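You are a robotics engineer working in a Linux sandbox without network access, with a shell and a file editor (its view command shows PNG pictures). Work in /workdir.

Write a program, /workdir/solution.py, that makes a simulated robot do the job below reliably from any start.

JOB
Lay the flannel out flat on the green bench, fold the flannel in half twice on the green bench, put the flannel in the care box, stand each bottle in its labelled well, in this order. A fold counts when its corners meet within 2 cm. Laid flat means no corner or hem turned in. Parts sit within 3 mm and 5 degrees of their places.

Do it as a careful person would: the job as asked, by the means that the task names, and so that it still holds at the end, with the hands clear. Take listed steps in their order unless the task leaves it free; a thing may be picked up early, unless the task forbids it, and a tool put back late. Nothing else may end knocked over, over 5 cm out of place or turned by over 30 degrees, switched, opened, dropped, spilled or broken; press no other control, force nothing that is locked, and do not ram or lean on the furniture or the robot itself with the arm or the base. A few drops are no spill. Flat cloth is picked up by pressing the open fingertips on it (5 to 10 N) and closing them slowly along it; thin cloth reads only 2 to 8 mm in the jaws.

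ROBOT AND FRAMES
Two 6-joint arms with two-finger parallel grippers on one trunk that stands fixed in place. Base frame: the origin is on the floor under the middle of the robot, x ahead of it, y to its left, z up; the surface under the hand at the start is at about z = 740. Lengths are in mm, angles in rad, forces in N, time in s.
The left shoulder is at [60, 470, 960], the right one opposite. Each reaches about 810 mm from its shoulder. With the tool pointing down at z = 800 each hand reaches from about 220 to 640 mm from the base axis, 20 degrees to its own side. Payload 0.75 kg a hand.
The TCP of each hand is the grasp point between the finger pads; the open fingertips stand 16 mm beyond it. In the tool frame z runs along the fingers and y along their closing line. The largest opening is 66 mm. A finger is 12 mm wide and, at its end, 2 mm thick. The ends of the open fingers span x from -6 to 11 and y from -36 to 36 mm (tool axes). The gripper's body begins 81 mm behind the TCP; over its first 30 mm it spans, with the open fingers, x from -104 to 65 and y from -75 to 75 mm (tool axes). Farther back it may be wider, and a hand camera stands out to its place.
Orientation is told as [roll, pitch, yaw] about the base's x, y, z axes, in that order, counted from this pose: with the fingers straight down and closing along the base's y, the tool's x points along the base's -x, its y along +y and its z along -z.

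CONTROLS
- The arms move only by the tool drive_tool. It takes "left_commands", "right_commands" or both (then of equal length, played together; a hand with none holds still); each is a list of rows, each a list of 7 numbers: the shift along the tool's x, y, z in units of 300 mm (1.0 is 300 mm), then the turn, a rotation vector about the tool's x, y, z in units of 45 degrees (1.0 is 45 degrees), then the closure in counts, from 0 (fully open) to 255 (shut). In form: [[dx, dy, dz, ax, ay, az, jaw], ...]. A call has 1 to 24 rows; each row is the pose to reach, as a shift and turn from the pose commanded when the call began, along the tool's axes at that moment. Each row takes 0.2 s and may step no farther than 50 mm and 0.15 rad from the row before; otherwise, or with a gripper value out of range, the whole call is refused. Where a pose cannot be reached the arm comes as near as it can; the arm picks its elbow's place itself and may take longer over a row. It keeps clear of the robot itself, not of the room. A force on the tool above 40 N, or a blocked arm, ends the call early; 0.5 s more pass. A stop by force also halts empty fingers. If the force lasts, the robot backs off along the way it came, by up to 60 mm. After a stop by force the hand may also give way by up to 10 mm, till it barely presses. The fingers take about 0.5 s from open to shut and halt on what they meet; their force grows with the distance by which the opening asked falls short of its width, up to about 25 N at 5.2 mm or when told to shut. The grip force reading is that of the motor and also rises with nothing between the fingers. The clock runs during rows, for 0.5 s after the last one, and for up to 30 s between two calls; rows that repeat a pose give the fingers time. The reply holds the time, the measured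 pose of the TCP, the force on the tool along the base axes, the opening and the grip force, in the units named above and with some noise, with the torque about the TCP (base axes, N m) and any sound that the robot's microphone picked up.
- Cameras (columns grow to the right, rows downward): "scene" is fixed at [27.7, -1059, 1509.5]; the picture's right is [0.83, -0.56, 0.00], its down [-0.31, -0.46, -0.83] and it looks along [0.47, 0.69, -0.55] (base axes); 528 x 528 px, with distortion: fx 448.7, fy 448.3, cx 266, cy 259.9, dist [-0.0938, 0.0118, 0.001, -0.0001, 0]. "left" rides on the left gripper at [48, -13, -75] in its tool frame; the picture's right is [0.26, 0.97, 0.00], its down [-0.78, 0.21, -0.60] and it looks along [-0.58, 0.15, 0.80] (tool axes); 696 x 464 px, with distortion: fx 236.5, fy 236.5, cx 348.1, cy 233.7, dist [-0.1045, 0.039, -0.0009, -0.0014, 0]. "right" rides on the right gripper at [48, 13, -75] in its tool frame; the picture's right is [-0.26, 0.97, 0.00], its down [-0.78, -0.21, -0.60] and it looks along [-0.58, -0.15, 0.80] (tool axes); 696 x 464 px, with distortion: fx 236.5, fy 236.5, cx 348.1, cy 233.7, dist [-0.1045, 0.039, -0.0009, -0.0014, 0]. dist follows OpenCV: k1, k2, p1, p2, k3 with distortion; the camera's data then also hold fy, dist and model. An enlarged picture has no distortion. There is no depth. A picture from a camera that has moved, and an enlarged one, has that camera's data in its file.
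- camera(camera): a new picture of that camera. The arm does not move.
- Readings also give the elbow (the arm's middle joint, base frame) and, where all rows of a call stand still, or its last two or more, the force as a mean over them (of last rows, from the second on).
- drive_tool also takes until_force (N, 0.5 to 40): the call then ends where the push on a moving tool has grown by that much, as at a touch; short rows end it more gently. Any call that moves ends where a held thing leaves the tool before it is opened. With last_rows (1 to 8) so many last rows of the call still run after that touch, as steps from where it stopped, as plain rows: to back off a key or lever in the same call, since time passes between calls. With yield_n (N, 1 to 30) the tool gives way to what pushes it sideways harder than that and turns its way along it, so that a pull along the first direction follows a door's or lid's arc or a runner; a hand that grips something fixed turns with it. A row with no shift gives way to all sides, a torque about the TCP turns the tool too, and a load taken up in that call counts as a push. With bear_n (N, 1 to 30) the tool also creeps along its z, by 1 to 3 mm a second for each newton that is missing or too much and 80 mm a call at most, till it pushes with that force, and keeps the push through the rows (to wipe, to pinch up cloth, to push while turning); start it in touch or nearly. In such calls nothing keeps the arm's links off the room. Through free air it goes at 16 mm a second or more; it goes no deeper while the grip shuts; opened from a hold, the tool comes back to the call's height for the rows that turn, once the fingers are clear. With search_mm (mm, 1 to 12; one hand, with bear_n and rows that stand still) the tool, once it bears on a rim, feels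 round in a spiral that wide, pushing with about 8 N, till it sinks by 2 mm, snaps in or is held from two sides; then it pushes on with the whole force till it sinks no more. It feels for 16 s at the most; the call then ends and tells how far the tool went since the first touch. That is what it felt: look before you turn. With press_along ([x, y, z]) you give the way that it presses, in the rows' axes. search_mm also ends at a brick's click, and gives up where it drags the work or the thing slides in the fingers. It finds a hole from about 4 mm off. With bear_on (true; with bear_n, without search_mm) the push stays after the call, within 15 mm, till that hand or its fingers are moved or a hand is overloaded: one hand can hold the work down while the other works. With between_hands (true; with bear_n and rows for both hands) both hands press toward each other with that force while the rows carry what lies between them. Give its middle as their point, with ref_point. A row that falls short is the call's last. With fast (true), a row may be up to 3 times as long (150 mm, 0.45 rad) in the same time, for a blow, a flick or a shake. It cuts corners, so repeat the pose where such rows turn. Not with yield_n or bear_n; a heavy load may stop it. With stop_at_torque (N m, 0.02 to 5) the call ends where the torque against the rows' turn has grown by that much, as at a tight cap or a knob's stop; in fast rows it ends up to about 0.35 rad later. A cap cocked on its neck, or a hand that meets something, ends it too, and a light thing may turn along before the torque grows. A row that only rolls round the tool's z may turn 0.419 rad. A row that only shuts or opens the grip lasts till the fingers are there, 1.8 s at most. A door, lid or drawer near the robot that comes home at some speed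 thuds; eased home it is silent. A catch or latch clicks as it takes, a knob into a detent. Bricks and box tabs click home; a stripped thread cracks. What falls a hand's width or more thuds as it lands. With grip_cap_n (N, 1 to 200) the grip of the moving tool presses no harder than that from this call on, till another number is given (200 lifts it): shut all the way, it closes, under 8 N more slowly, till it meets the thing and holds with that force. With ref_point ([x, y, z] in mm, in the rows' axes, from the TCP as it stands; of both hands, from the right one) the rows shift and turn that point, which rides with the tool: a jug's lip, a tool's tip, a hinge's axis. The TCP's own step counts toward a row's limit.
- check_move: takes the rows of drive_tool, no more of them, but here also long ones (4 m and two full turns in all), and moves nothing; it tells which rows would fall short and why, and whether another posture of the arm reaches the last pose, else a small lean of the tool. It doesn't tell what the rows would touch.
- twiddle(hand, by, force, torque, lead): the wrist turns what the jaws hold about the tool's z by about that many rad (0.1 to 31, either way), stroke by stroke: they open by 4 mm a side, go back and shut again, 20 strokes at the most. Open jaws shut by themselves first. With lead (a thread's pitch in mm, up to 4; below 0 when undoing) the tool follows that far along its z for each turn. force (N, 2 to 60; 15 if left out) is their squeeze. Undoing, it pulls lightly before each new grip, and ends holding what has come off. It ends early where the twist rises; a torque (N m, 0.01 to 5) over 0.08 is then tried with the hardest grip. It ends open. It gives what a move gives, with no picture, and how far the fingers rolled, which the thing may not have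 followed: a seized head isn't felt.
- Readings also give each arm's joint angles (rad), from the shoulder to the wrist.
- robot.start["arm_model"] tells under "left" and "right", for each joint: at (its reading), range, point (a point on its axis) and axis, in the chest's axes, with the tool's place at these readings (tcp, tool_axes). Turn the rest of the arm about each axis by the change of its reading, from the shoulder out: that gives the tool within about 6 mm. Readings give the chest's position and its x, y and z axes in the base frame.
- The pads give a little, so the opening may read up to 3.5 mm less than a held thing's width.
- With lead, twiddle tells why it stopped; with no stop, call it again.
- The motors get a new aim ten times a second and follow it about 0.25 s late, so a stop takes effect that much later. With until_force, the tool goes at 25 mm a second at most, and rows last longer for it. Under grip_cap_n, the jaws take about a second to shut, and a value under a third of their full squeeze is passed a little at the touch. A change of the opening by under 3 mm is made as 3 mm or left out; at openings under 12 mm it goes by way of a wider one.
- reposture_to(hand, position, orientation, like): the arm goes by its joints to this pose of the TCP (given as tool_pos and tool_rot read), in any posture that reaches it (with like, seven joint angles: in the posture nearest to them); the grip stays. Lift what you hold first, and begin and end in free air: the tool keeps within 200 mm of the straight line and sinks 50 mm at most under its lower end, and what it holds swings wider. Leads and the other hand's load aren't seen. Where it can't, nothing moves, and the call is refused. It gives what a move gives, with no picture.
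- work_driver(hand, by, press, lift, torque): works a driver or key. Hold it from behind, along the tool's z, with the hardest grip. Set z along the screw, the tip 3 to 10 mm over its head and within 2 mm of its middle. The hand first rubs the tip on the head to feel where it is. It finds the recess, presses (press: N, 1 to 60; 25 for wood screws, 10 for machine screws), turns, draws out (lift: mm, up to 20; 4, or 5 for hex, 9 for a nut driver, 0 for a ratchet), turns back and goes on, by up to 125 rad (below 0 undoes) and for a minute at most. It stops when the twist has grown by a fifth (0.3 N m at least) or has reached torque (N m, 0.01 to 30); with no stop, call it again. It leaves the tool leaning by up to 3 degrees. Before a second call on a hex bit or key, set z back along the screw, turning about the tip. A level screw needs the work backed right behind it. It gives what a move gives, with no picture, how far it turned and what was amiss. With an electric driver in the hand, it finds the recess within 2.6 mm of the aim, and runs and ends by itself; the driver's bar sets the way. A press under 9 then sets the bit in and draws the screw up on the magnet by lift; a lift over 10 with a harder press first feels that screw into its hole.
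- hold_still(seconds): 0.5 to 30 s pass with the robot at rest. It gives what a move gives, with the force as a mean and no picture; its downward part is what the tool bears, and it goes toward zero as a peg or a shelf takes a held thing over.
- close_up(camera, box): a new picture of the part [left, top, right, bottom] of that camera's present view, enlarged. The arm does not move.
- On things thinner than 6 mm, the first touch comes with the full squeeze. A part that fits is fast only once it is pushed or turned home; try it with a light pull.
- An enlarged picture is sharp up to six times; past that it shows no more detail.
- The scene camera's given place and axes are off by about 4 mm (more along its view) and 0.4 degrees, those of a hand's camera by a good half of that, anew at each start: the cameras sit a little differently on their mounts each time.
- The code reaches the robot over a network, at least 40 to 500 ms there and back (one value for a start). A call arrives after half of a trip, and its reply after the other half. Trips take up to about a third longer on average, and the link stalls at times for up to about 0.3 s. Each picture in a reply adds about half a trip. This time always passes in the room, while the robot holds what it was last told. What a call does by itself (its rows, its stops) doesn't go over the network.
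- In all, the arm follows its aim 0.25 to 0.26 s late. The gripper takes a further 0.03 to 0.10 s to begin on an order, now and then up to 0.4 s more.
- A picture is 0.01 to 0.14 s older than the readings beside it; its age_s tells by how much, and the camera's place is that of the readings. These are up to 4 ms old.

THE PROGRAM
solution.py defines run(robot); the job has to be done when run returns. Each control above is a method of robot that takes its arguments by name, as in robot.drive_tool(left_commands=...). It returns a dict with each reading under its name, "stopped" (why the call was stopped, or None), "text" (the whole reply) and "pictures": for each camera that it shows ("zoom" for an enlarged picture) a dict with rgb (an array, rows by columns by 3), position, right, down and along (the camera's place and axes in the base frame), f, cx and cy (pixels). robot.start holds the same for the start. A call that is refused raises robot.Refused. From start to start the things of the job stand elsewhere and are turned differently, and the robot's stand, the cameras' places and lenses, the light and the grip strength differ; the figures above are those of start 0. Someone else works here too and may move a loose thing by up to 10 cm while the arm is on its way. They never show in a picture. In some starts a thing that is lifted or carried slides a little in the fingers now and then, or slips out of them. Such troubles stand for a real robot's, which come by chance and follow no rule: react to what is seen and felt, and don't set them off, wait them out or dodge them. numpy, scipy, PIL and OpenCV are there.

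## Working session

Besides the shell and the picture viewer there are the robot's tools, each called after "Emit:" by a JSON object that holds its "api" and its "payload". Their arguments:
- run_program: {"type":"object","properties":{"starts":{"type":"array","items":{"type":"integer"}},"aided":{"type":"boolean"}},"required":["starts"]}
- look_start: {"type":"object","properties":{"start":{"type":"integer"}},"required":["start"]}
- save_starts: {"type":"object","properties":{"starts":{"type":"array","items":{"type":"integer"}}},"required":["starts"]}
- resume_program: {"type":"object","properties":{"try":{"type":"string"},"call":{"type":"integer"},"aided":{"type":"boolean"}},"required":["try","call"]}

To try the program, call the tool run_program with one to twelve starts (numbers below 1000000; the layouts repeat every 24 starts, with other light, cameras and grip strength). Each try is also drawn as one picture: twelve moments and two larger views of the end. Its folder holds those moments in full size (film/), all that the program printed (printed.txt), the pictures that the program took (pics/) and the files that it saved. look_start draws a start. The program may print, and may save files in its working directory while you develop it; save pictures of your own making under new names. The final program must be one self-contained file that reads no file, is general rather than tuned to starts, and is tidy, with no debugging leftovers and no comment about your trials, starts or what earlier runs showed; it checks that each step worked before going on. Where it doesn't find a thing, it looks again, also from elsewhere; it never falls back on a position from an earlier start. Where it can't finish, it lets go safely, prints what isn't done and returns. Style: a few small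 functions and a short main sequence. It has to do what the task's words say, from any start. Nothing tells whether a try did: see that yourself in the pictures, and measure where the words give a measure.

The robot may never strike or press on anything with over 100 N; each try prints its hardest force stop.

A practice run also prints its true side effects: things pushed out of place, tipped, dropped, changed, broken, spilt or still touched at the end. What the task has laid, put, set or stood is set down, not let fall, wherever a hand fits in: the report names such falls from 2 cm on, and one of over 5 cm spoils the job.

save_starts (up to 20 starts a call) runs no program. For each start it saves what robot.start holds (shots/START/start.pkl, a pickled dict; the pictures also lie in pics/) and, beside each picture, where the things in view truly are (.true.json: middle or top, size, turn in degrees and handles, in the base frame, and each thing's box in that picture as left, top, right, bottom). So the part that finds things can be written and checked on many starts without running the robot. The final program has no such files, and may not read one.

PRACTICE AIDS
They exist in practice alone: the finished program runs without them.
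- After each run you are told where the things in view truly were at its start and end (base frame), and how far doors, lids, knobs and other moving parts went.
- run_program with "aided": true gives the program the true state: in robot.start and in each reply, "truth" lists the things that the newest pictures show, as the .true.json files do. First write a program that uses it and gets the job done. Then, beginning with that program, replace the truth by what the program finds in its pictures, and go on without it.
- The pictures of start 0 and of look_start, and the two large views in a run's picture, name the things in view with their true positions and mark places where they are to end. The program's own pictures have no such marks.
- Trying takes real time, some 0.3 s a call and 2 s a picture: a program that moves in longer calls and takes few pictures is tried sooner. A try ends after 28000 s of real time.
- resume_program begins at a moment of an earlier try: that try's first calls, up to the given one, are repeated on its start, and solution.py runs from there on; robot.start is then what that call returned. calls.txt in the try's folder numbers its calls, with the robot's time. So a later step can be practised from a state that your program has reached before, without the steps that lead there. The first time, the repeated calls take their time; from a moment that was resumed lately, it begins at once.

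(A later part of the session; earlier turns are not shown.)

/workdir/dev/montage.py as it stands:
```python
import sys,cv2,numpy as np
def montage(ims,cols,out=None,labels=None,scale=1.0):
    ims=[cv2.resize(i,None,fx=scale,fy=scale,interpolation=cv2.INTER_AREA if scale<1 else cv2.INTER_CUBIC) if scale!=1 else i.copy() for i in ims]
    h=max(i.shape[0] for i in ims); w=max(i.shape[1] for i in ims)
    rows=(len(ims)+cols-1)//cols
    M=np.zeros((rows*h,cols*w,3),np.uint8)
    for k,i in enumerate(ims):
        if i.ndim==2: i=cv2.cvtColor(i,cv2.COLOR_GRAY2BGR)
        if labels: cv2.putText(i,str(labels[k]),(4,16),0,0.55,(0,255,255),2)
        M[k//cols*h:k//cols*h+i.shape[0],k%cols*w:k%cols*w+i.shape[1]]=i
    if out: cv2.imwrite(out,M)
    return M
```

View /workdir/dev/m0.png

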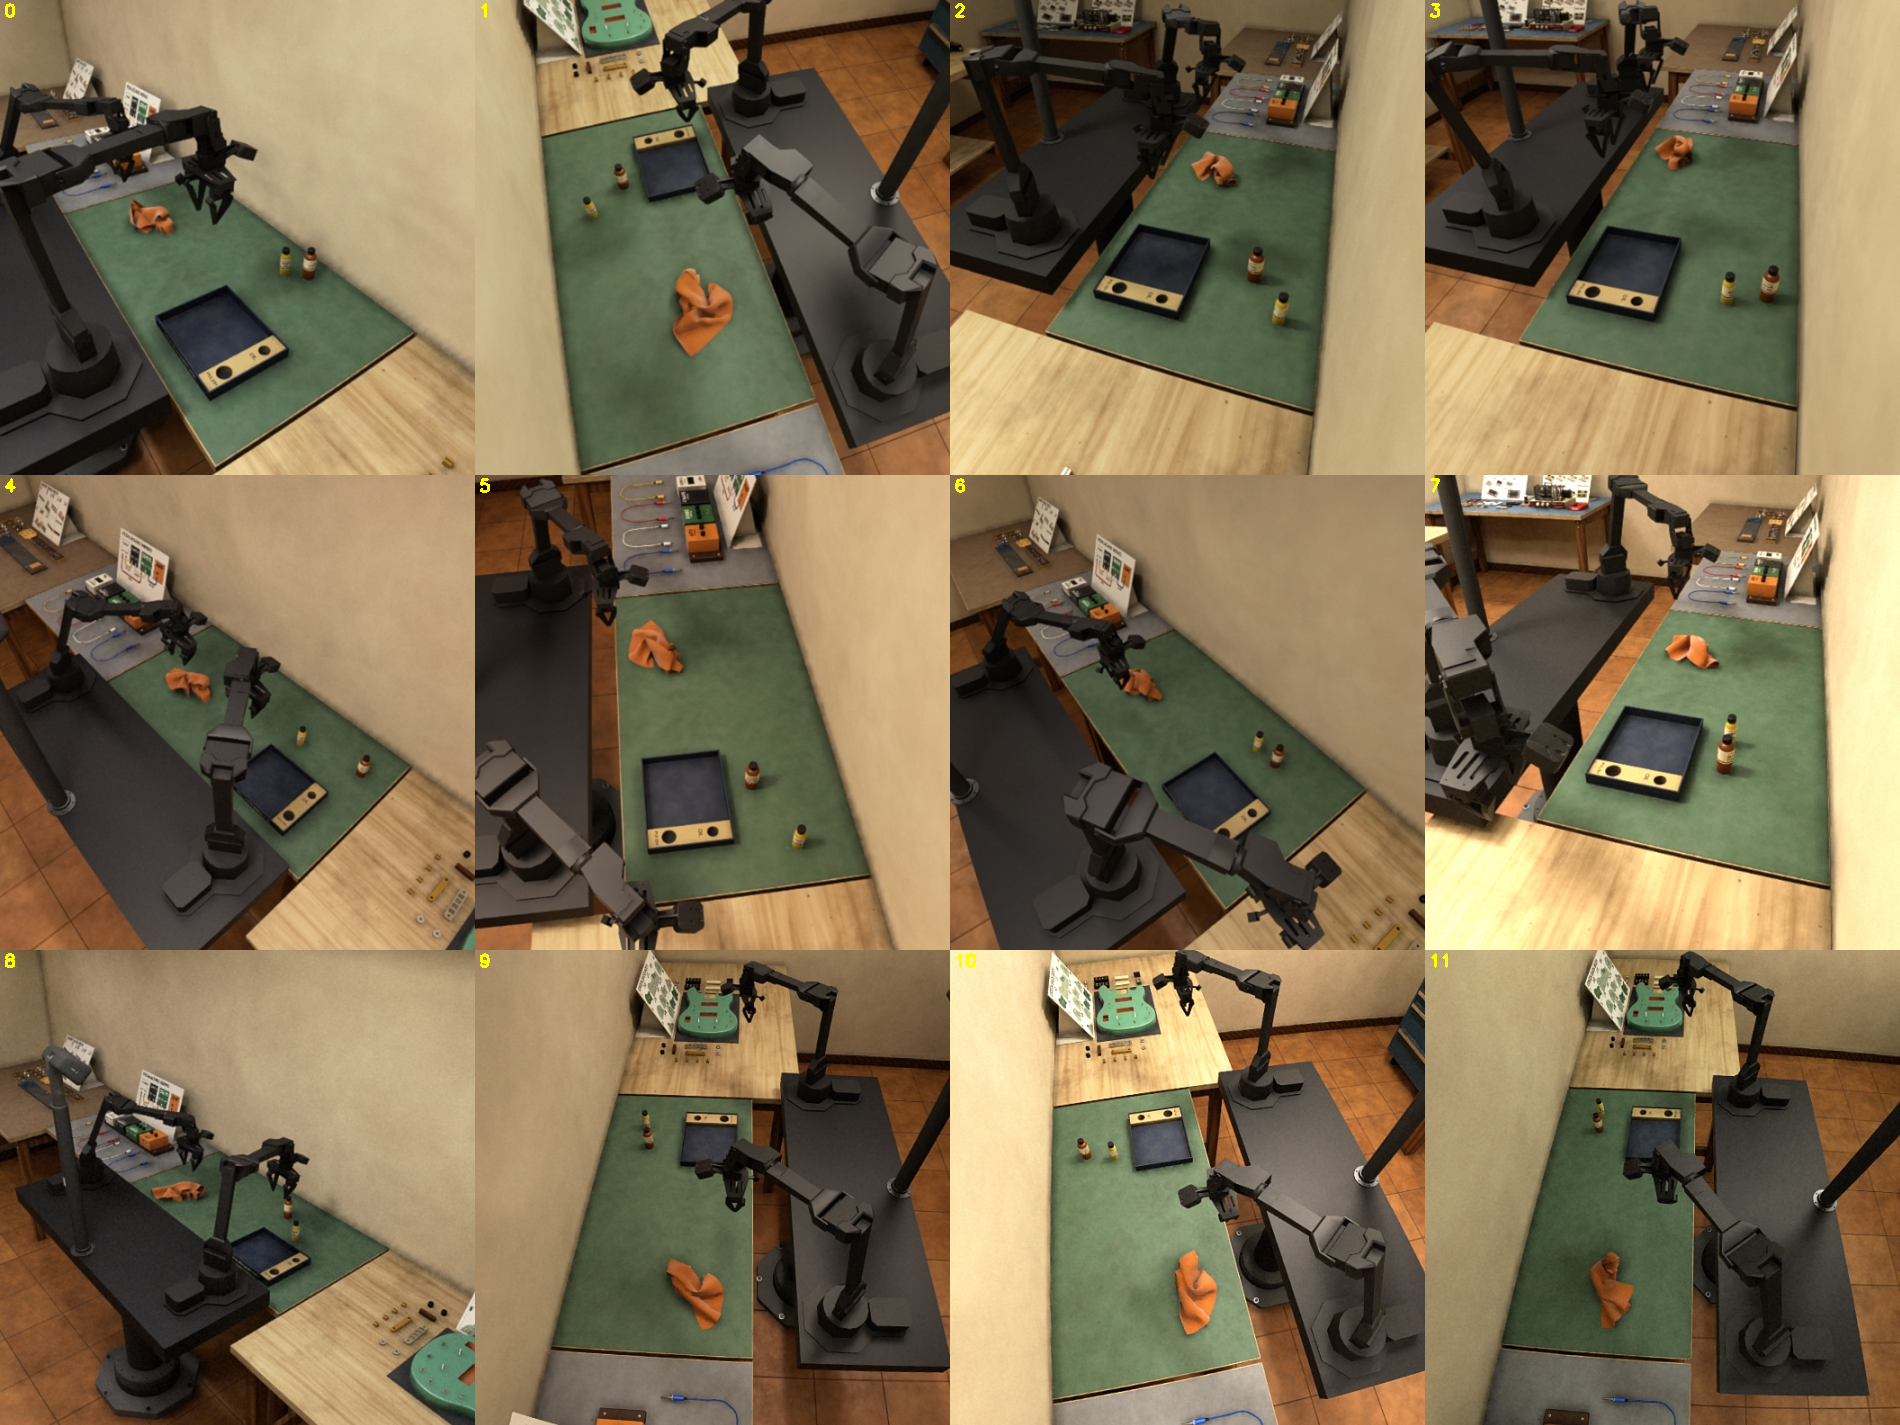

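View /workdir/dev/m1.png

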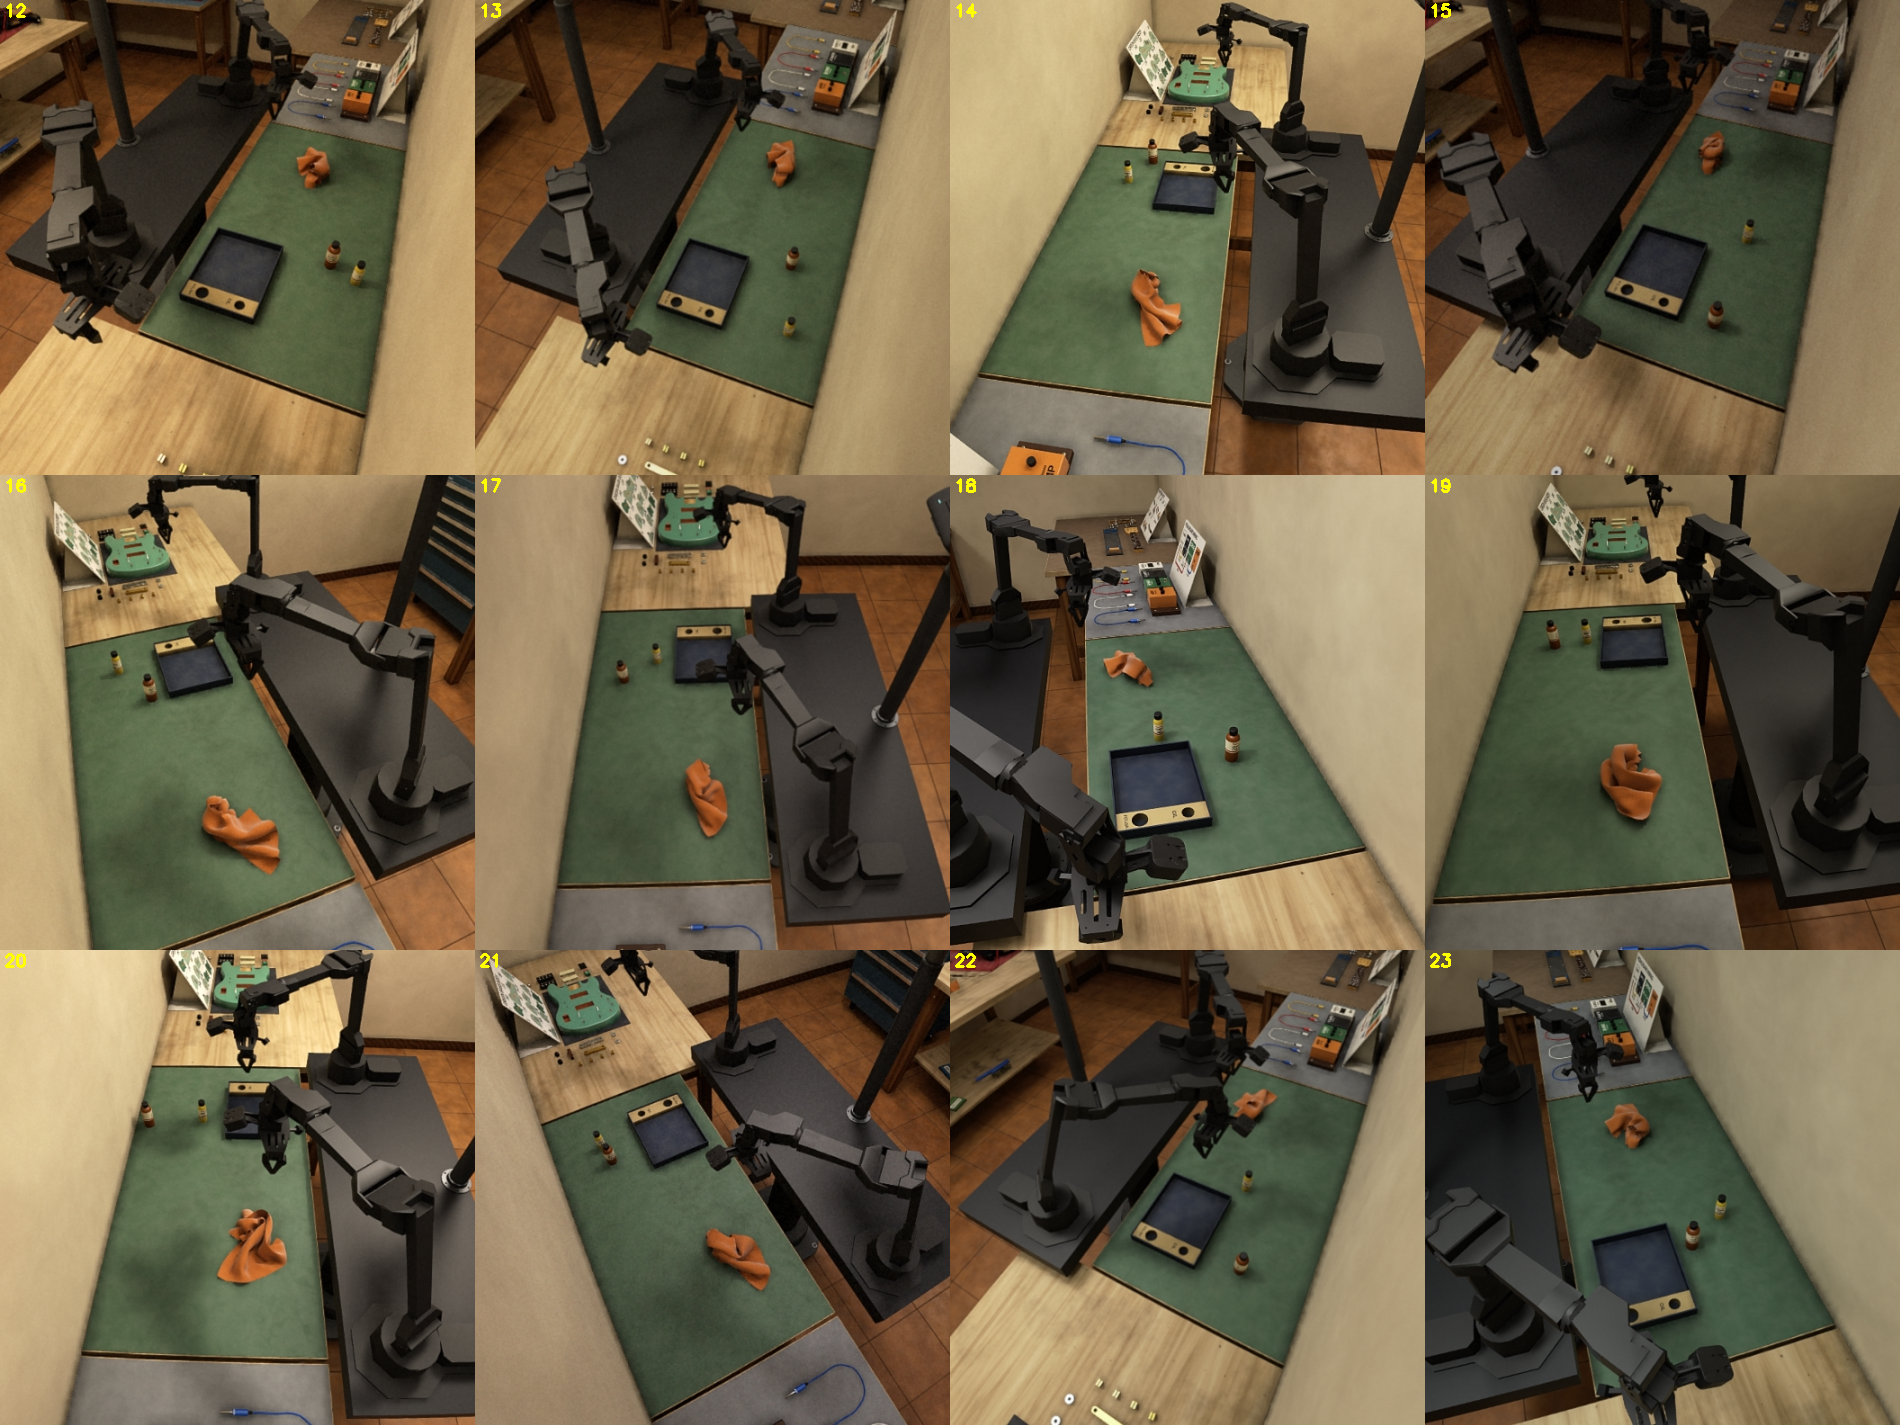

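```bash
cd /workdir; cat > solution.py <<'E'
import numpy as np, time, os
def run(robot):
    print(os.getcwd())
    t=time.time()
    print(robot.start.get('truth'))
    r=robot.close_up(camera='scene',box=[125,195,213,283])
    print(time.time()-t); print({k:v for k,v in r.items() if k!='pictures'}); print({c:{a:(b if a!='rgb' else b.shape) for a,b in p.items()} for c,p in r['pictures'].items()})
    r=robot.close_up(camera='left',box=[290,140,464,256])
    print(time.time()-t); print({c:{a:(b if a!='rgb' else b.shape) for a,b in p.items()} for c,p in r['pictures'].items()})
    r=robot.close_up(camera='scene',box=[165,300,325,460])
    r=robot.close_up(camera='scene',box=[285,250,373,338])
    print(time.time()-t)
    r=robot.drive_tool(left_commands=[[0,0,-0.02*k,0,0,0,0] for k in range(1,11)])
    print(time.time()-t); print({k:v for k,v in r.items() if k!='pictures'}); print(list(r['pictures']))
    r=robot.check_move(left_commands=[[-1.5,0,0,0,0,0,0]])
    print(time.time()-t); print({k:v for k,v in r.items() if k!='pictures'})
    r=robot.hold_still(seconds=2)
    print(time.time()-t); print({k:v for k,v in r.items() if k!='pictures'})
    r=robot.camera(camera='left')
    print(time.time()-t); print({k:v for k,v in r.items() if k!='pictures'})
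    print([a for a in dir(robot) if not a.startswith('_')])
E
```

```text
(no output)
```

Emit:
{"api": "run_program", "payload": {"starts": [0], "aided": true}}

```text
start 0: the program ran to its end; ended at 7 s after 8 calls; force stops 0; side effects: none; picture: runs/003_start0/film.png
truly, at the start (base frame, mm): flannel middle [448.0, 121.0, 763.0], its own corners [[504.0, 111.0, 741.0], [465.0, 24.0, 741.0], [409.0, 71.0, 741.0], [458.0, 191.0, 766.0]], 17% lying open; green bench top [498.0, -180.0, 740.0], turned -90.0 degrees; care box top [368.0, -444.0, 744.0], turned -90.0 degrees; polish bottle middle [713.0, -410.0, 791.0], turned 87.0 degrees; oil bottle middle [665.0, -357.0, 785.0], turned 58.0 degrees; care box middle [368.0, -470.0, 756.0], turned -90.0 degrees
truly, at the end (base frame, mm): flannel middle [448.0, 121.0, 763.0], its own corners [[504.0, 111.0, 741.0], [465.0, 24.0, 741.0], [409.0, 71.0, 741.0], [458.0, 191.0, 766.0]], 17% lying open; green bench top [498.0, -180.0, 740.0], turned -90.0 degrees; care box top [368.0, -444.0, 744.0], turned -90.0 degrees; polish bottle middle [713.0, -410.0, 791.0], turned 87.0 degrees; oil bottle middle [665.0, -357.0, 785.0], turned 58.0 degrees; care box middle [368.0, -470.0, 756.0], turned -90.0 degrees
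left_joint angles': [0.972, 0.661, 0.0, 0.586, 0.002, 1.906, 0.967], 'left_elbow': [190.0, 279.1, 1160.2], 'right_tool_pos': [387.2, -409.7, 1073.1], 'right_tool_rot': [-0.004, 0.014, 0.0], 'right_ft_force': [0.3, -0.5, -0.9], 'right_mean force': [-0.48, 0.1, -0.77], 'right_moment': [0.03, -0.17, -0.03], 'right_finger_gap': 66.1, 'right_grip_force': 0.0, 'right_joint angles': [0.183, -0.079, 0.0, 1.62, 0.0, 1.614, 0.182], 'right_elbow': [95.1, -463.0, 1264.0], 'chest position': [0.0, 0.0, 959.9], 'chest axes': [[1.0, 0.0, 0.0], [0.0, 1.0, 0.0], [0.0, 0.0, 1.0]], 'truth': [{'name': 'flannel', 'centre': [448.0, 121.0, 763.0], 'corners': [[379.0, 126.0, 771.0], [465.0, 24.0, 741.0], [507.0, 115.0, 744.0], [423.0, 225.0, 741.0]], 'top_z': 820.0, 'own_corners': [[504.0, 111.0, 741.0], [465.0, 24.0, 741.0], [409.0, 71.0, 741.0], [458.0, 191.0, 766.0]], 'lies_open': 0.17}, {'name': 'green bench', 'top': [498.0, -180.0, 740.0], 'size': [1080.0, 580.0], 'yaw': -90.0}, {'name': 'care box', 'top': [368.0, -444.0, 744.0], 'size': [208.0, 206.0], 'yaw': -90.0}, {'name': 'polish bottle', 'centre': [713.0, -410.0, 791.0], 'size': [36.0, 36.0, 102.0], 'yaw': 87.0, 'tilt': 0, 'foot_top_z': [740.0, 842.0]}, {'name': 'oil bottle', 'centre': [665.0, -357.0, 785.0], 'size': [28.0, 28.0, 90.0], 'yaw': 58.0, 'tilt': 0, 'foot_top_z': [740.0, 830.0]}, {'name': 'care box', 'centre': [368.0, -470.0, 756.0], 'size': [270.0, 216.0, 32.0], 'yaw': -90.0, 'tilt': 0, 'foot_top_z': [740.0, 772.0]}]}
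5.965555191040039
{'stopped': None, 'text': 'taken', 'taken': '', 'truth': [{'name': 'flannel', 'centre': [448.0, 121.0, 763.0], 'corners': [[379.0, 126.0, 771.0], [465.0, 24.0, 741.0], [507.0, 115.0, 744.0], [423.0, 225.0, 741.0]], 'top_z': 820.0, 'own_corners': [[504.0, 111.0, 741.0], [465.0, 24.0, 741.0], [409.0, 71.0, 741.0], [458.0, 191.0, 766.0]], 'lies_open': 0.17}, {'name': 'green bench', 'top': [498.0, -180.0, 740.0], 'size': [1080.0, 580.0], 'yaw': -90.0}, {'name': 'care box', 'top': [368.0, -444.0, 744.0], 'size': [208.0, 206.0], 'yaw': -90.0}, {'name': 'polish bottle', 'centre': [713.0, -410.0, 791.0], 'size': [36.0, 36.0, 102.0], 'yaw': 87.0, 'tilt': 0, 'foot_top_z': [740.0, 842.0]}, {'name': 'oil bottle', 'centre': [665.0, -357.0, 785.0], 'size': [28.0, 28.0, 90.0], 'yaw': 58.0, 'tilt': 0, 'foot_top_z': [740.0, 830.0]}, {'name': 'care box', 'centre': [368.0, -470.0, 756.0], 'size': [270.0, 216.0, 32.0], 'yaw': -90.0, 'tilt': 0, 'foot_top_z': [740.0, 772.0]}]}
['Refused', 'start']
```

```bash
cd /workdir; ls -R runs/003_start0 | head -50; cat runs/003_start0/calls.txt; sed "s/'truth.*//" runs/003_start0/printed.txt | cut -c1-1500; python3 - <<'E'
import sys,cv2,glob
sys.path.insert(0,'dev')
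from montage import montage
f=sorted(glob.glob('runs/003_start0/pics/*zoom*.png'));print(f)
montage([cv2.imread(x) for x in f],2,'dev/m0.png')
E
```

```text
runs/003_start0:
calls.txt
film
film.png
pics
printed.txt
solution.py

runs/003_start0/film:
00_0s.png
01_0s.png
02_0s.png
03_6s.png
04_6s.png
05_6s.png
06_6s.png
07_6s.png
08_6s.png
09_7s.png
10_7s.png
11_7s.png

runs/003_start0/pics:
000_left.json
000_left.png
000_right.json
000_right.png
000_scene.json
000_scene.png
001_zoom.json
001_zoom.png
002_zoom.json
002_zoom.png
003_zoom.json
003_zoom.png
004_zoom.json
004_zoom.png
009_left.json
009_left.png
1 0.1 s close_up
2 0.4 s close_up
3 0.6 s close_up
4 0.8 s close_up
5 3.6 s drive_tool
6 3.7 s check_move
7 6.4 s hold_still
8 6.5 s camera
/workdir/runs/003_start0
[{'name': 'flannel', 'centre': [448.0, 121.0, 763.0], 'corners': [[379.0, 126.0, 771.0], [465.0, 24.0, 741.0], [507.0, 115.0, 744.0], [423.0, 225.0, 741.0]], 'top_z': 820.0, 'own_corners': [[504.0, 111.0, 741.0], [465.0, 24.0, 741.0], [409.0, 71.0, 741.0], [458.0, 191.0, 766.0]], 'lies_open': 0.17}, {'name': 'green bench', 'top': [498.0, -180.0, 740.0], 'size': [1080.0, 580.0], 'yaw': -90.0}, {'name': 'care box', 'top': [368.0, -444.0, 744.0], 'size': [208.0, 206.0], 'yaw': -90.0}, {'name': 'polish bottle', 'centre': [713.0, -410.0, 791.0], 'size': [36.0, 36.0, 102.0], 'yaw': 87.0, 'tilt': 0, 'foot_top_z': [740.0, 842.0]}, {'name': 'oil bottle', 'centre': [665.0, -357.0, 785.0], 'size': [28.0, 28.0, 90.0], 'yaw': 58.0, 'tilt': 0, 'foot_top_z': [740.0, 830.0]}, {'name': 'care box', 'centre': [368.0, -470.0, 756.0], 'size': [270.0, 216.0, 32.0], 'yaw': -90.0, 'tilt': 0, 'foot_top_z': [740.0, 772.0]}]
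0.662081241607666
{'stopped': None, 'text': '5.89 times; it has an f, cx and cy of its own', '5.89 times; it has an f, cx and cy of its own': '', 
{'zoom': {'position': array([   27.7, -1059. ,  1509.5]), 'right': array([ 0.8283, -0.5603,  0.    ]), 'down': array([-0.3108, -0.4595, -0.832 ]), 'along': array([ 0.4662,  0.6892, -0.5547]), 'f': 2644.5, 'cx': 840.8, 'cy': 389.1, 'age_s': 0.029, 'rgb': (528, 528, 3)}}
1.3245723247528076
{'zoom': {'position': array([ 302.1,   32.4, 1066.7]), 'right': array([-0.2513,  0.9677,  0.0195]), 'down': array([0.7826, 0.1912, 0.5925]), 'along': array([ 0.5696,  0.1642, -0.8053]), 'f': 903.1, 'cx': 230.6, 'cy': 371.8, 'age_s': 0.045, 'rgb': (460, 696, 3)}}
2.6461055278778076
3.878333568572998
{'stopped': None, 'text': "clock: 3.6\nleft_tool_pos: [349.0, 45.8, 1055.3]\nleft_tool_rot: [0.01, 0.007, -0.006]\nleft_ft_force: [-10.0, 14.6, -8.1]\nleft_moment: [-0.11, -0.22, 0.03]\nleft_finger_gap: 66.1\nleft_grip_force: 0.0\nleft_joint angles: [0.972, 0.661, 0.0, 0.588, 0.002, 1.906, 0.967]\nleft_elbow: [190.0, 279.1, 1160.2]\nright_tool_pos: [387.2, -409.6, 1073.1]\nright_tool_rot: [-0.003, 0.012, 0.0]\nright_ft_force: [-0.1, -1.1, -0.8]\nright_moment: [0.02, -0.2, -0.02]\nright_finger_gap: 66.1\nright_grip_force: 0.1\nright_joint angles: [0.183, -0.079, 0.0, 1.62, 0.0, 1.614, 0.182]\nright_elbow: [95.1, -463.0, 1264.0]\nleft joints allow a turn about the tool's z of: [4.014, -2.094]\nchest position: [0.0, 0.0, 959.9]\nchest axes: [[1.0, 0.0, 0.0], [0.0, 1.0, 0.0], [0.0, 0.0, 1.0]]", 'clock': 3.6, 'left_tool_pos': [349.0, 45.8, 1055.3], 'left_tool_rot': [0.01, 0.007, -0.006], 'left_ft_force': [-10.0, 14.6, -8.1], 'left_moment': [-0.11, -0.22, 0.03], 'left_finger_gap': 66.1, 'left_grip_force': 0.0, 'left_joint angles': [0.972, 0.661, 0.0, 0.588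, 0.002, 1.906, 0.967], 'left_elbow': [190.0, 279.1, 1160.2], 'right_tool_pos': [387.2, -409.6, 1073.1], 'right_tool_rot': [-0.003, 0.012, 0.0], 'right_ft_force': [-0.1, -1.1, -0.8], 'right_moment': [0.02, -0.2, -0.02], 'right_finger_gap': 66.1, 'right_grip_force': 0.1, 'right_joint angles': [0.183, -0.079, 0.0, 1.62, 0.0, 1.614, 0.182], 'right_elbow': [95.1, -463.0, 1264.0], "left joints allow a turn about the tool's z of": [4.01
[]
4.036292552947998
{'stopped': None, 'text': 'left hand would fall short: row 1 (row 1: the arm is stretched; short by 427.0 mm and 0.0 rad; no clear posture reaches the last pose from here)', 'left hand would fall short': 'row 1 (row 1: the arm is stretched; short by 427.0 mm and 0.0 rad; no clear posture reaches the last pose from here)', 
4.996460437774658
{'stopped': None, 'text': 'clock: 6.4\nleft_tool_pos: [349.1, 45.7, 1055.3]\nleft_tool_rot: [0.01, 0.007, -0.006]\nleft_ft_force: [-8.7, 12.5, -6.4]\nleft_mean force: [-9.49, 13.98, -7.02]\nleft_moment: [-0.14, -0.17, 0.01]\nleft_finger_gap: 66.1\nleft_grip_force: 0.0\nleft_joint angles: [0.972, 0.661, 0.0, 0.586, 0.002, 1.906, 0.967]\nleft_elbow: [190.0, 279.1, 1160.2]\nright_tool_pos: [387.2, -409.7, 1073.1]\nright_tool_rot: [-0.004, 0.014, 0.0]\nright_ft_force: [0.3, -0.5, -0.9]\nright_mean force: [-0.48, 0.1, -0.77]\nright_moment: [0.03, -0.17, -0.03]\nright_finger_gap: 66.1\nright_grip_force: 0.0\nright_joint angles: [0.183, -0.079, 0.0, 1.62, 0.0, 1.614, 0.182]\nright_elbow: [95.1, -463.0, 1264.0]\nchest position: [0.0, 0.0, 959.9]\nchest axes: [[1.0, 0.0, 0.0], [0.0, 1.0, 0.0], [0.0, 0.0, 1.0]]', 'clock': 6.4, 'left_tool_pos': [349.1, 45.7, 1055.3], 'left_tool_rot': [0.01, 0.007, -0.006], 'left_ft_force': [-8.7, 12.5, -6.4], 'left_mean force': [-9.49, 13.98, -7.02], 'left_moment':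 [-0.14, -0.17, 0.01], 'left_finger_gap': 66.1, 'left_grip_force': 0.0, 'left_joint angles': [0.972, 0.661, 0.0, 0.586, 0.002, 1.906, 0.967], 'left_elbow': [190.0, 279.1, 1160.2], 'right_tool_pos': [387.2, -409.7, 1073.1], 'right_tool_rot': [-0.004, 0.014, 0.0], 'right_ft_force': [0.3, -0.5, -0.9], 'right_mean force': [-0.48, 0.1, -0.77], 'right_moment': [0.03, -0.17, -0.03], 'right_finger_gap': 66.1, 'right_grip_force': 0.0, 'right_joint angles': [0.183, -0.079, 0.0, 1.62, 0.0, 1.614, 0.182],
5.965555191040039
{'stopped': None, 'text': 'taken', 'taken': '', 
['Refused', 'start']
['runs/003_start0/pics/001_zoom.png', 'runs/003_start0/pics/002_zoom.png', 'runs/003_start0/pics/003_zoom.png', 'runs/003_start0/pics/004_zoom.png']
```

View /workdir/dev/m0.png

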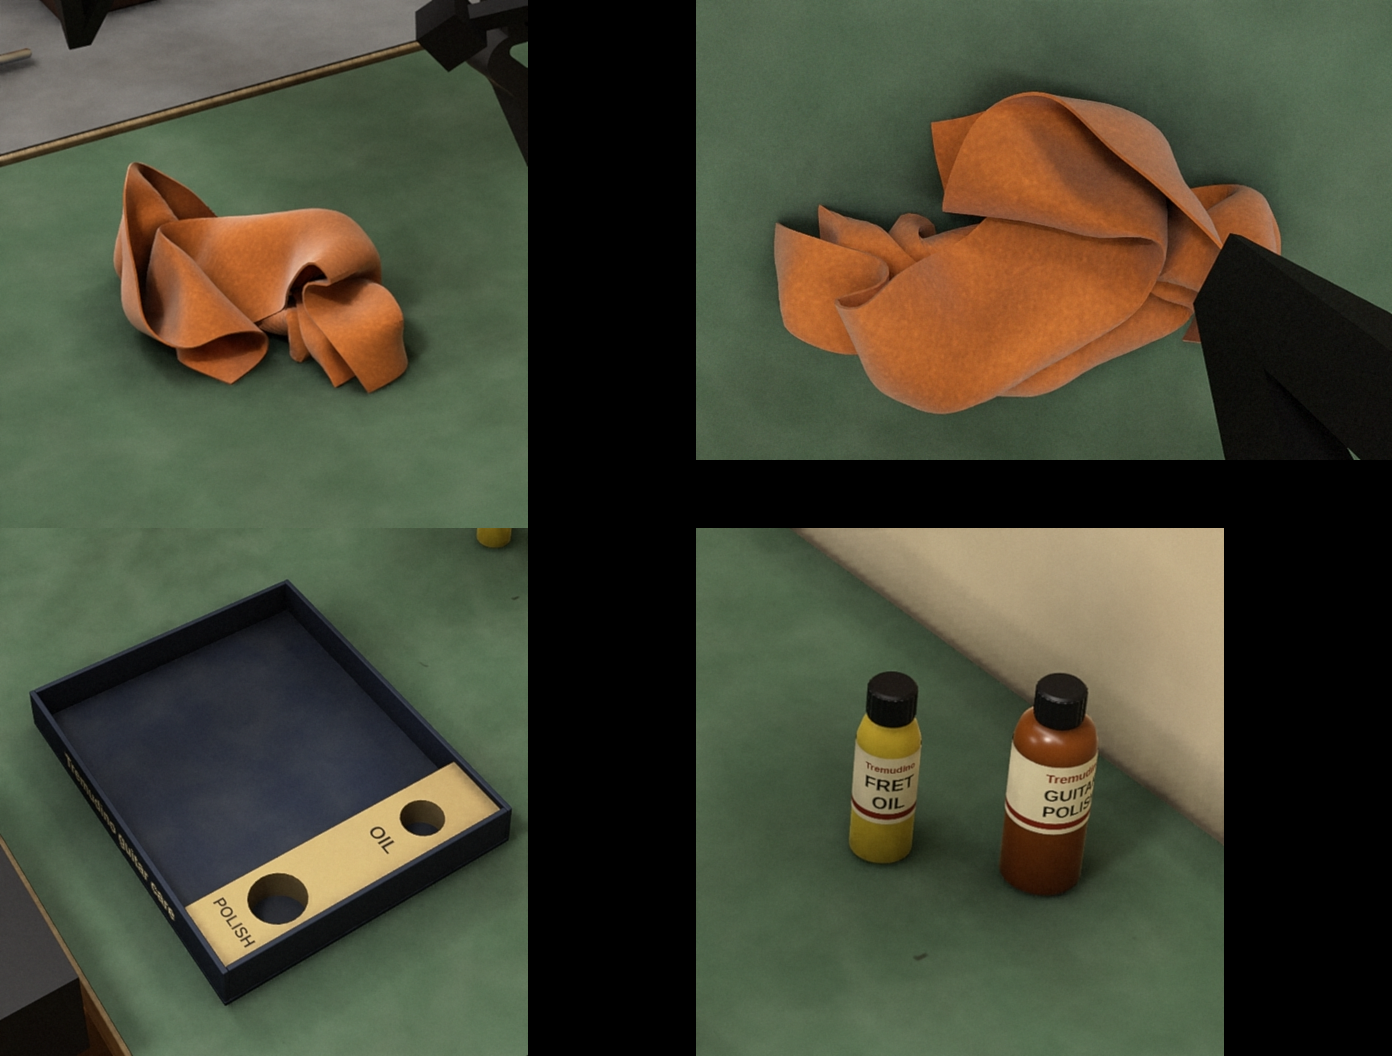

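View /workdir/runs/003_start0/film.png

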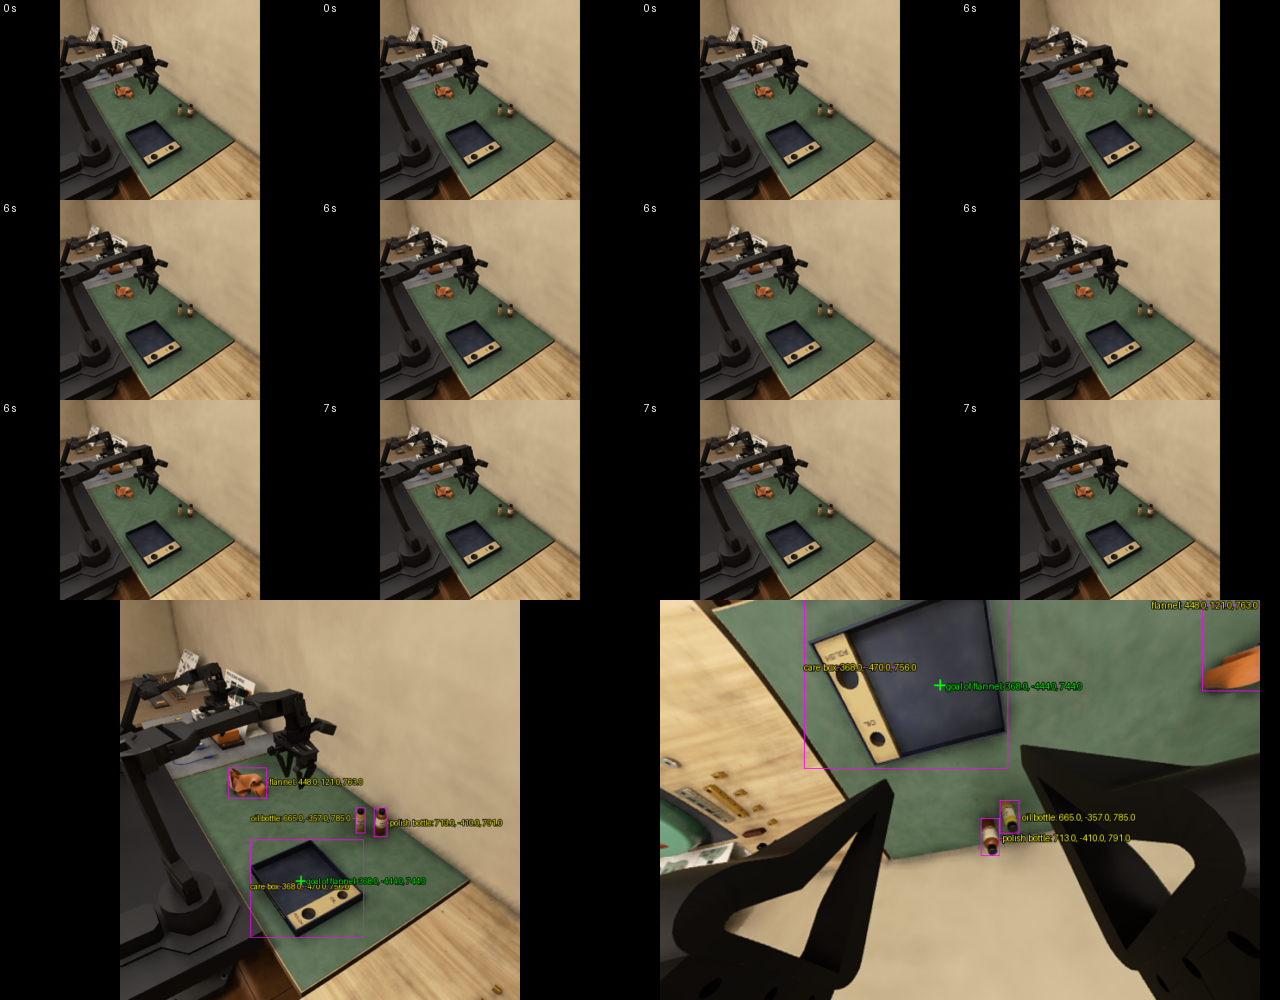

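```bash
cd /workdir; cat > dev/lib.py <<'E'
import numpy as np, cv2, pickle, time, math
from scipy.spatial.transform import Rotation as Rot, Slerp
np.set_printoptions(precision=1,suppress=True,linewidth=200)
R0=np.diag([-1.,1.,-1.])
SH={'left':np.array([60.,470,960]),'right':np.array([60.,-470,960])}
def V(*a): return np.array(a,float)
def unit(v): v=np.asarray(v,float); return v/np.linalg.norm(v)
def rpy(r): return Rot.from_euler('xyz',r).as_matrix()@R0
def rv(v): return Rot.from_rotvec(v).as_matrix()
def orient(yaw=0,tilt=0,roll=0):
    "yaw: heading; tilt: fingers lean forward; roll about own z"
    return rv([0,0,yaw])@rv([0,-tilt,0])@R0@rv([0,0,roll])
def heading(h,p): return math.atan2(p[1]-SH[h][1],p[0]-SH[h][0])
def need_tilt(h,p,lim=585):
    for t in np.arange(0,1.6,0.02):
        R=orient(heading(h,p),t)
        if np.linalg.norm(p-199.7*R[:,2]-SH[h])<lim: return t
    return None
class Bot:
    def __init__(s,robot):
        s.r=robot; s.last=robot.start; s.log=[]; s.truth=robot.start.get('truth')
        s.cmd={h:s.pose(h) for h in SH}; s.jaw={h:(0 if s.last[h+'_finger_gap']>60 else 255 if s.last[h+'_finger_gap']<12 else s.counts(s.last[h+'_finger_gap'])) for h in SH}
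        s.scene=robot.start['pictures'].get('scene'); s.t0=time.time(); s.n=0
    def counts(s,gap): return float(np.clip(255*(1-gap/66),0,255))
    def pose(s,h): return np.array(s.last[h+'_tool_pos']),rpy(s.last[h+'_tool_rot'])
    def note(s,r,kind):
        s.n+=1
        if 'truth' in r: s.truth=r['truth']
        if 'clock' in r: s.last=r
        s.log.append(dict(kind=kind,n=s.n,reply={k:v for k,v in r.items() if k not in('pictures',)},state={k:v for k,v in s.last.items() if k not in('pictures','truth','text')},cmd=dict(s.cmd),pics={c:{a:b for a,b in p.items() if a!='rgb'} for c,p in r.get('pictures',{}).items()}))
        return r
    def save(s): pickle.dump(s.log,open('log.pkl','wb'))
    def play(s,paths,**o):
        n=max(len(p) for p in paths.values())
        paths={h:list(p)+[p[-1]]*(n-len(p)) for h,p in paths.items()}
        for a in range(0,n,24):
            kw={}
            for h,p in paths.items():
                p0,Rr=s.cmd[h]
                kw[h+'_commands']=[[*(Rr.T@(q-p0)/300),*(Rot.from_matrix(Rr.T@R).as_rotvec()/(np.pi/4)),float(j)] for q,R,j in p[a:a+24]]
                kw[h+'_commands']=[[float(x) for x in row] for row in kw[h+'_commands']]
            r=s.r.drive_tool(**kw,**o)
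            for h,p in paths.items():
                q,R,j=p[a:a+24][-1]; s.cmd[h]=(q,R); s.jaw[h]=j
            s.note(r,'drive')
            if r['stopped'] or 'bear_n' in o:
                print('   stopped:',r['stopped'])
                for h in paths: s.cmd[h]=(s.pose(h)[0],s.cmd[h][1] if ('bear_n' in o or 'until_force' in o) else s.pose(h)[1])
                if r['stopped']: return r
        return r
    def go(s,goals,step=40,turn=0.13,hold=0,**o):
        "goals: {hand:[(p,R[,jaw]),...]}"
        paths={h:[] for h in goals}; cur={h:(*s.cmd[h],s.jaw[h]) for h in goals}
        for k in range(max(len(g) for g in goals.values())):
            nxt={}
            for h,g in goals.items():
                w=g[min(k,len(g)-1)]
                nxt[h]=(cur[h][0] if w[0] is None else np.asarray(w[0],float),cur[h][1] if len(w)<2 or w[1] is None else w[1],w[2] if len(w)>2 else cur[h][2])
            n=max(max(1,math.ceil(np.linalg.norm(nxt[h][0]-cur[h][0])/step),math.ceil(Rot.from_matrix(cur[h][1].T@nxt[h][1]).magnitude()/turn)) for h in goals)
            for h in goals:
                w=Rot.from_matrix(cur[h][1].T@nxt[h][1]).as_rotvec()
                for i in range(1,n+1):
                    f=i/n; paths[h].append((cur[h][0]+(nxt[h][0]-cur[h][0])*f,cur[h][1]@rv(w*f),cur[h][2]+(nxt[h][2]-cur[h][2])*f))
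            cur=nxt
        for h in goals: paths[h]+=[paths[h][-1]]*hold
        return s.play(paths,**o)
    def move(s,h,p=None,R=None,jaw=None,**o): return s.go({h:[(p,R) if jaw is None else (p,R,jaw)]},**o)
    def cam(s,c): return s.note(s.r.camera(camera=c),'cam')['pictures'][c]
    def zoom(s,c,box): return s.note(s.r.close_up(camera=c,box=[int(b) for b in box]),'zoom')['pictures']['zoom']
    def zoom_at(s,P,rad,name=None):
        uv=project(s.scene,P)[0]; d=(np.asarray(P)-s.scene['position'])@s.scene['along']; w=max(44,rad*s.scene['f']/d)
        uv=np.clip(uv,w,527-w)
        p=s.zoom('scene',[uv[0]-w,uv[1]-w,uv[0]+w,uv[1]+w])
        if name: s.dump(p,name)
        return p
    def dump(s,p,name): cv2.imwrite(f'v{s.n:03d}_{name}.png',p['rgb'][...,::-1])
    def thing(s,name,key='centre'):
        return next((t for t in s.truth if t['name']==name and key in t),None)
    def show(s,h,tag=''):
        p,R=s.pose(h); q,Q=s.cmd[h]
        print(f'[{s.n}] {tag} {h} t={s.last["clock"]} real={time.time()-s.t0:.0f} pos',p,'err',p-q,'rot err',np.degrees(Rot.from_matrix(R@Q.T).as_rotvec()),'F',s.last[h+'_ft_force'],'gap',s.last[h+'_finger_gap'],'gf',s.last[h+'_grip_force'])
def axes(c): return np.array([c['right'],c['down'],c['along']],float)
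def Kmat(c): return np.array([[c['f'],0,c['cx']],[0,c.get('fy',c['f']),c['cy']],[0,0,1.]])
def project(c,P):
    Q=(np.asarray(P,float).reshape(-1,3)-c['position'])@axes(c).T
    return cv2.projectPoints(Q,np.zeros(3),np.zeros(3),Kmat(c),np.array(c.get('dist',np.zeros(5)),float))[0].reshape(-1,2)
def rays(c,uv):
    n=cv2.undistortPointsIter(np.asarray(uv,float).reshape(-1,1,2),Kmat(c),np.array(c.get('dist',np.zeros(5)),float),None,None,(3,30,1e-6)).reshape(-1,2)
    return np.c_[n,np.ones(len(n))]@axes(c)
def on_plane(c,uv,z=740):
    d=rays(c,uv); return c['position']+d*((z-c['position'][2])/d[:,2])[:,None]
E
cat > dev/e1.py <<'E'
def run(robot):
    b=Bot(robot)
    box=V(*b.thing('care box','top')['top'])
    rng=np.random.default_rng(0)
    b.move('right',V(360,-520,1050),orient(0,0))
    for h in ('left','right'):
        if h=='right': b.move('left',V(350,300,1050),orient(-0.4,0))
        for k in range(12):
            for _ in range(1000):
                p=box+V(rng.uniform(-200,200),rng.uniform(-100,100)+(260 if h=='left' else 0),rng.uniform(140,300))
                if p[0]<230: continue
                R=orient(heading(h,p)+rng.uniform(-.3,.3),rng.uniform(-0.3,0.7),rng.uniform(-1.3,1.3))
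                if not 330<np.linalg.norm(p-199.7*R[:,2]-SH[h])<590: continue
                sg=1 if h=='right' else -1
                c=dict(position=p+R@V(48,13*sg,-75),right=R@V(-.26*sg,.97,0),down=R@V(-.78,-.21*sg,-.6),along=R@V(-.58,-.15*sg,.8),f=236,cx=348,cy=232)
                C=box+np.array([[108,109,28],[-108,109,28],[108,-161,28],[-108,-161,28]])
                uv=project(c,C)
                if ((C-c['position'])@c['along']>50).all() and (uv[:,0]>30).all() and (uv[:,0]<660).all() and (uv[:,1]>10).all() and (uv[:,1]<260).all(): break
            else: print('none'); continue
            b.move(h,p,R); b.show(h); b.cam(h)
    b.save()
E
cat dev/lib.py dev/e1.py > solution.py
```

```text
(no output)
```

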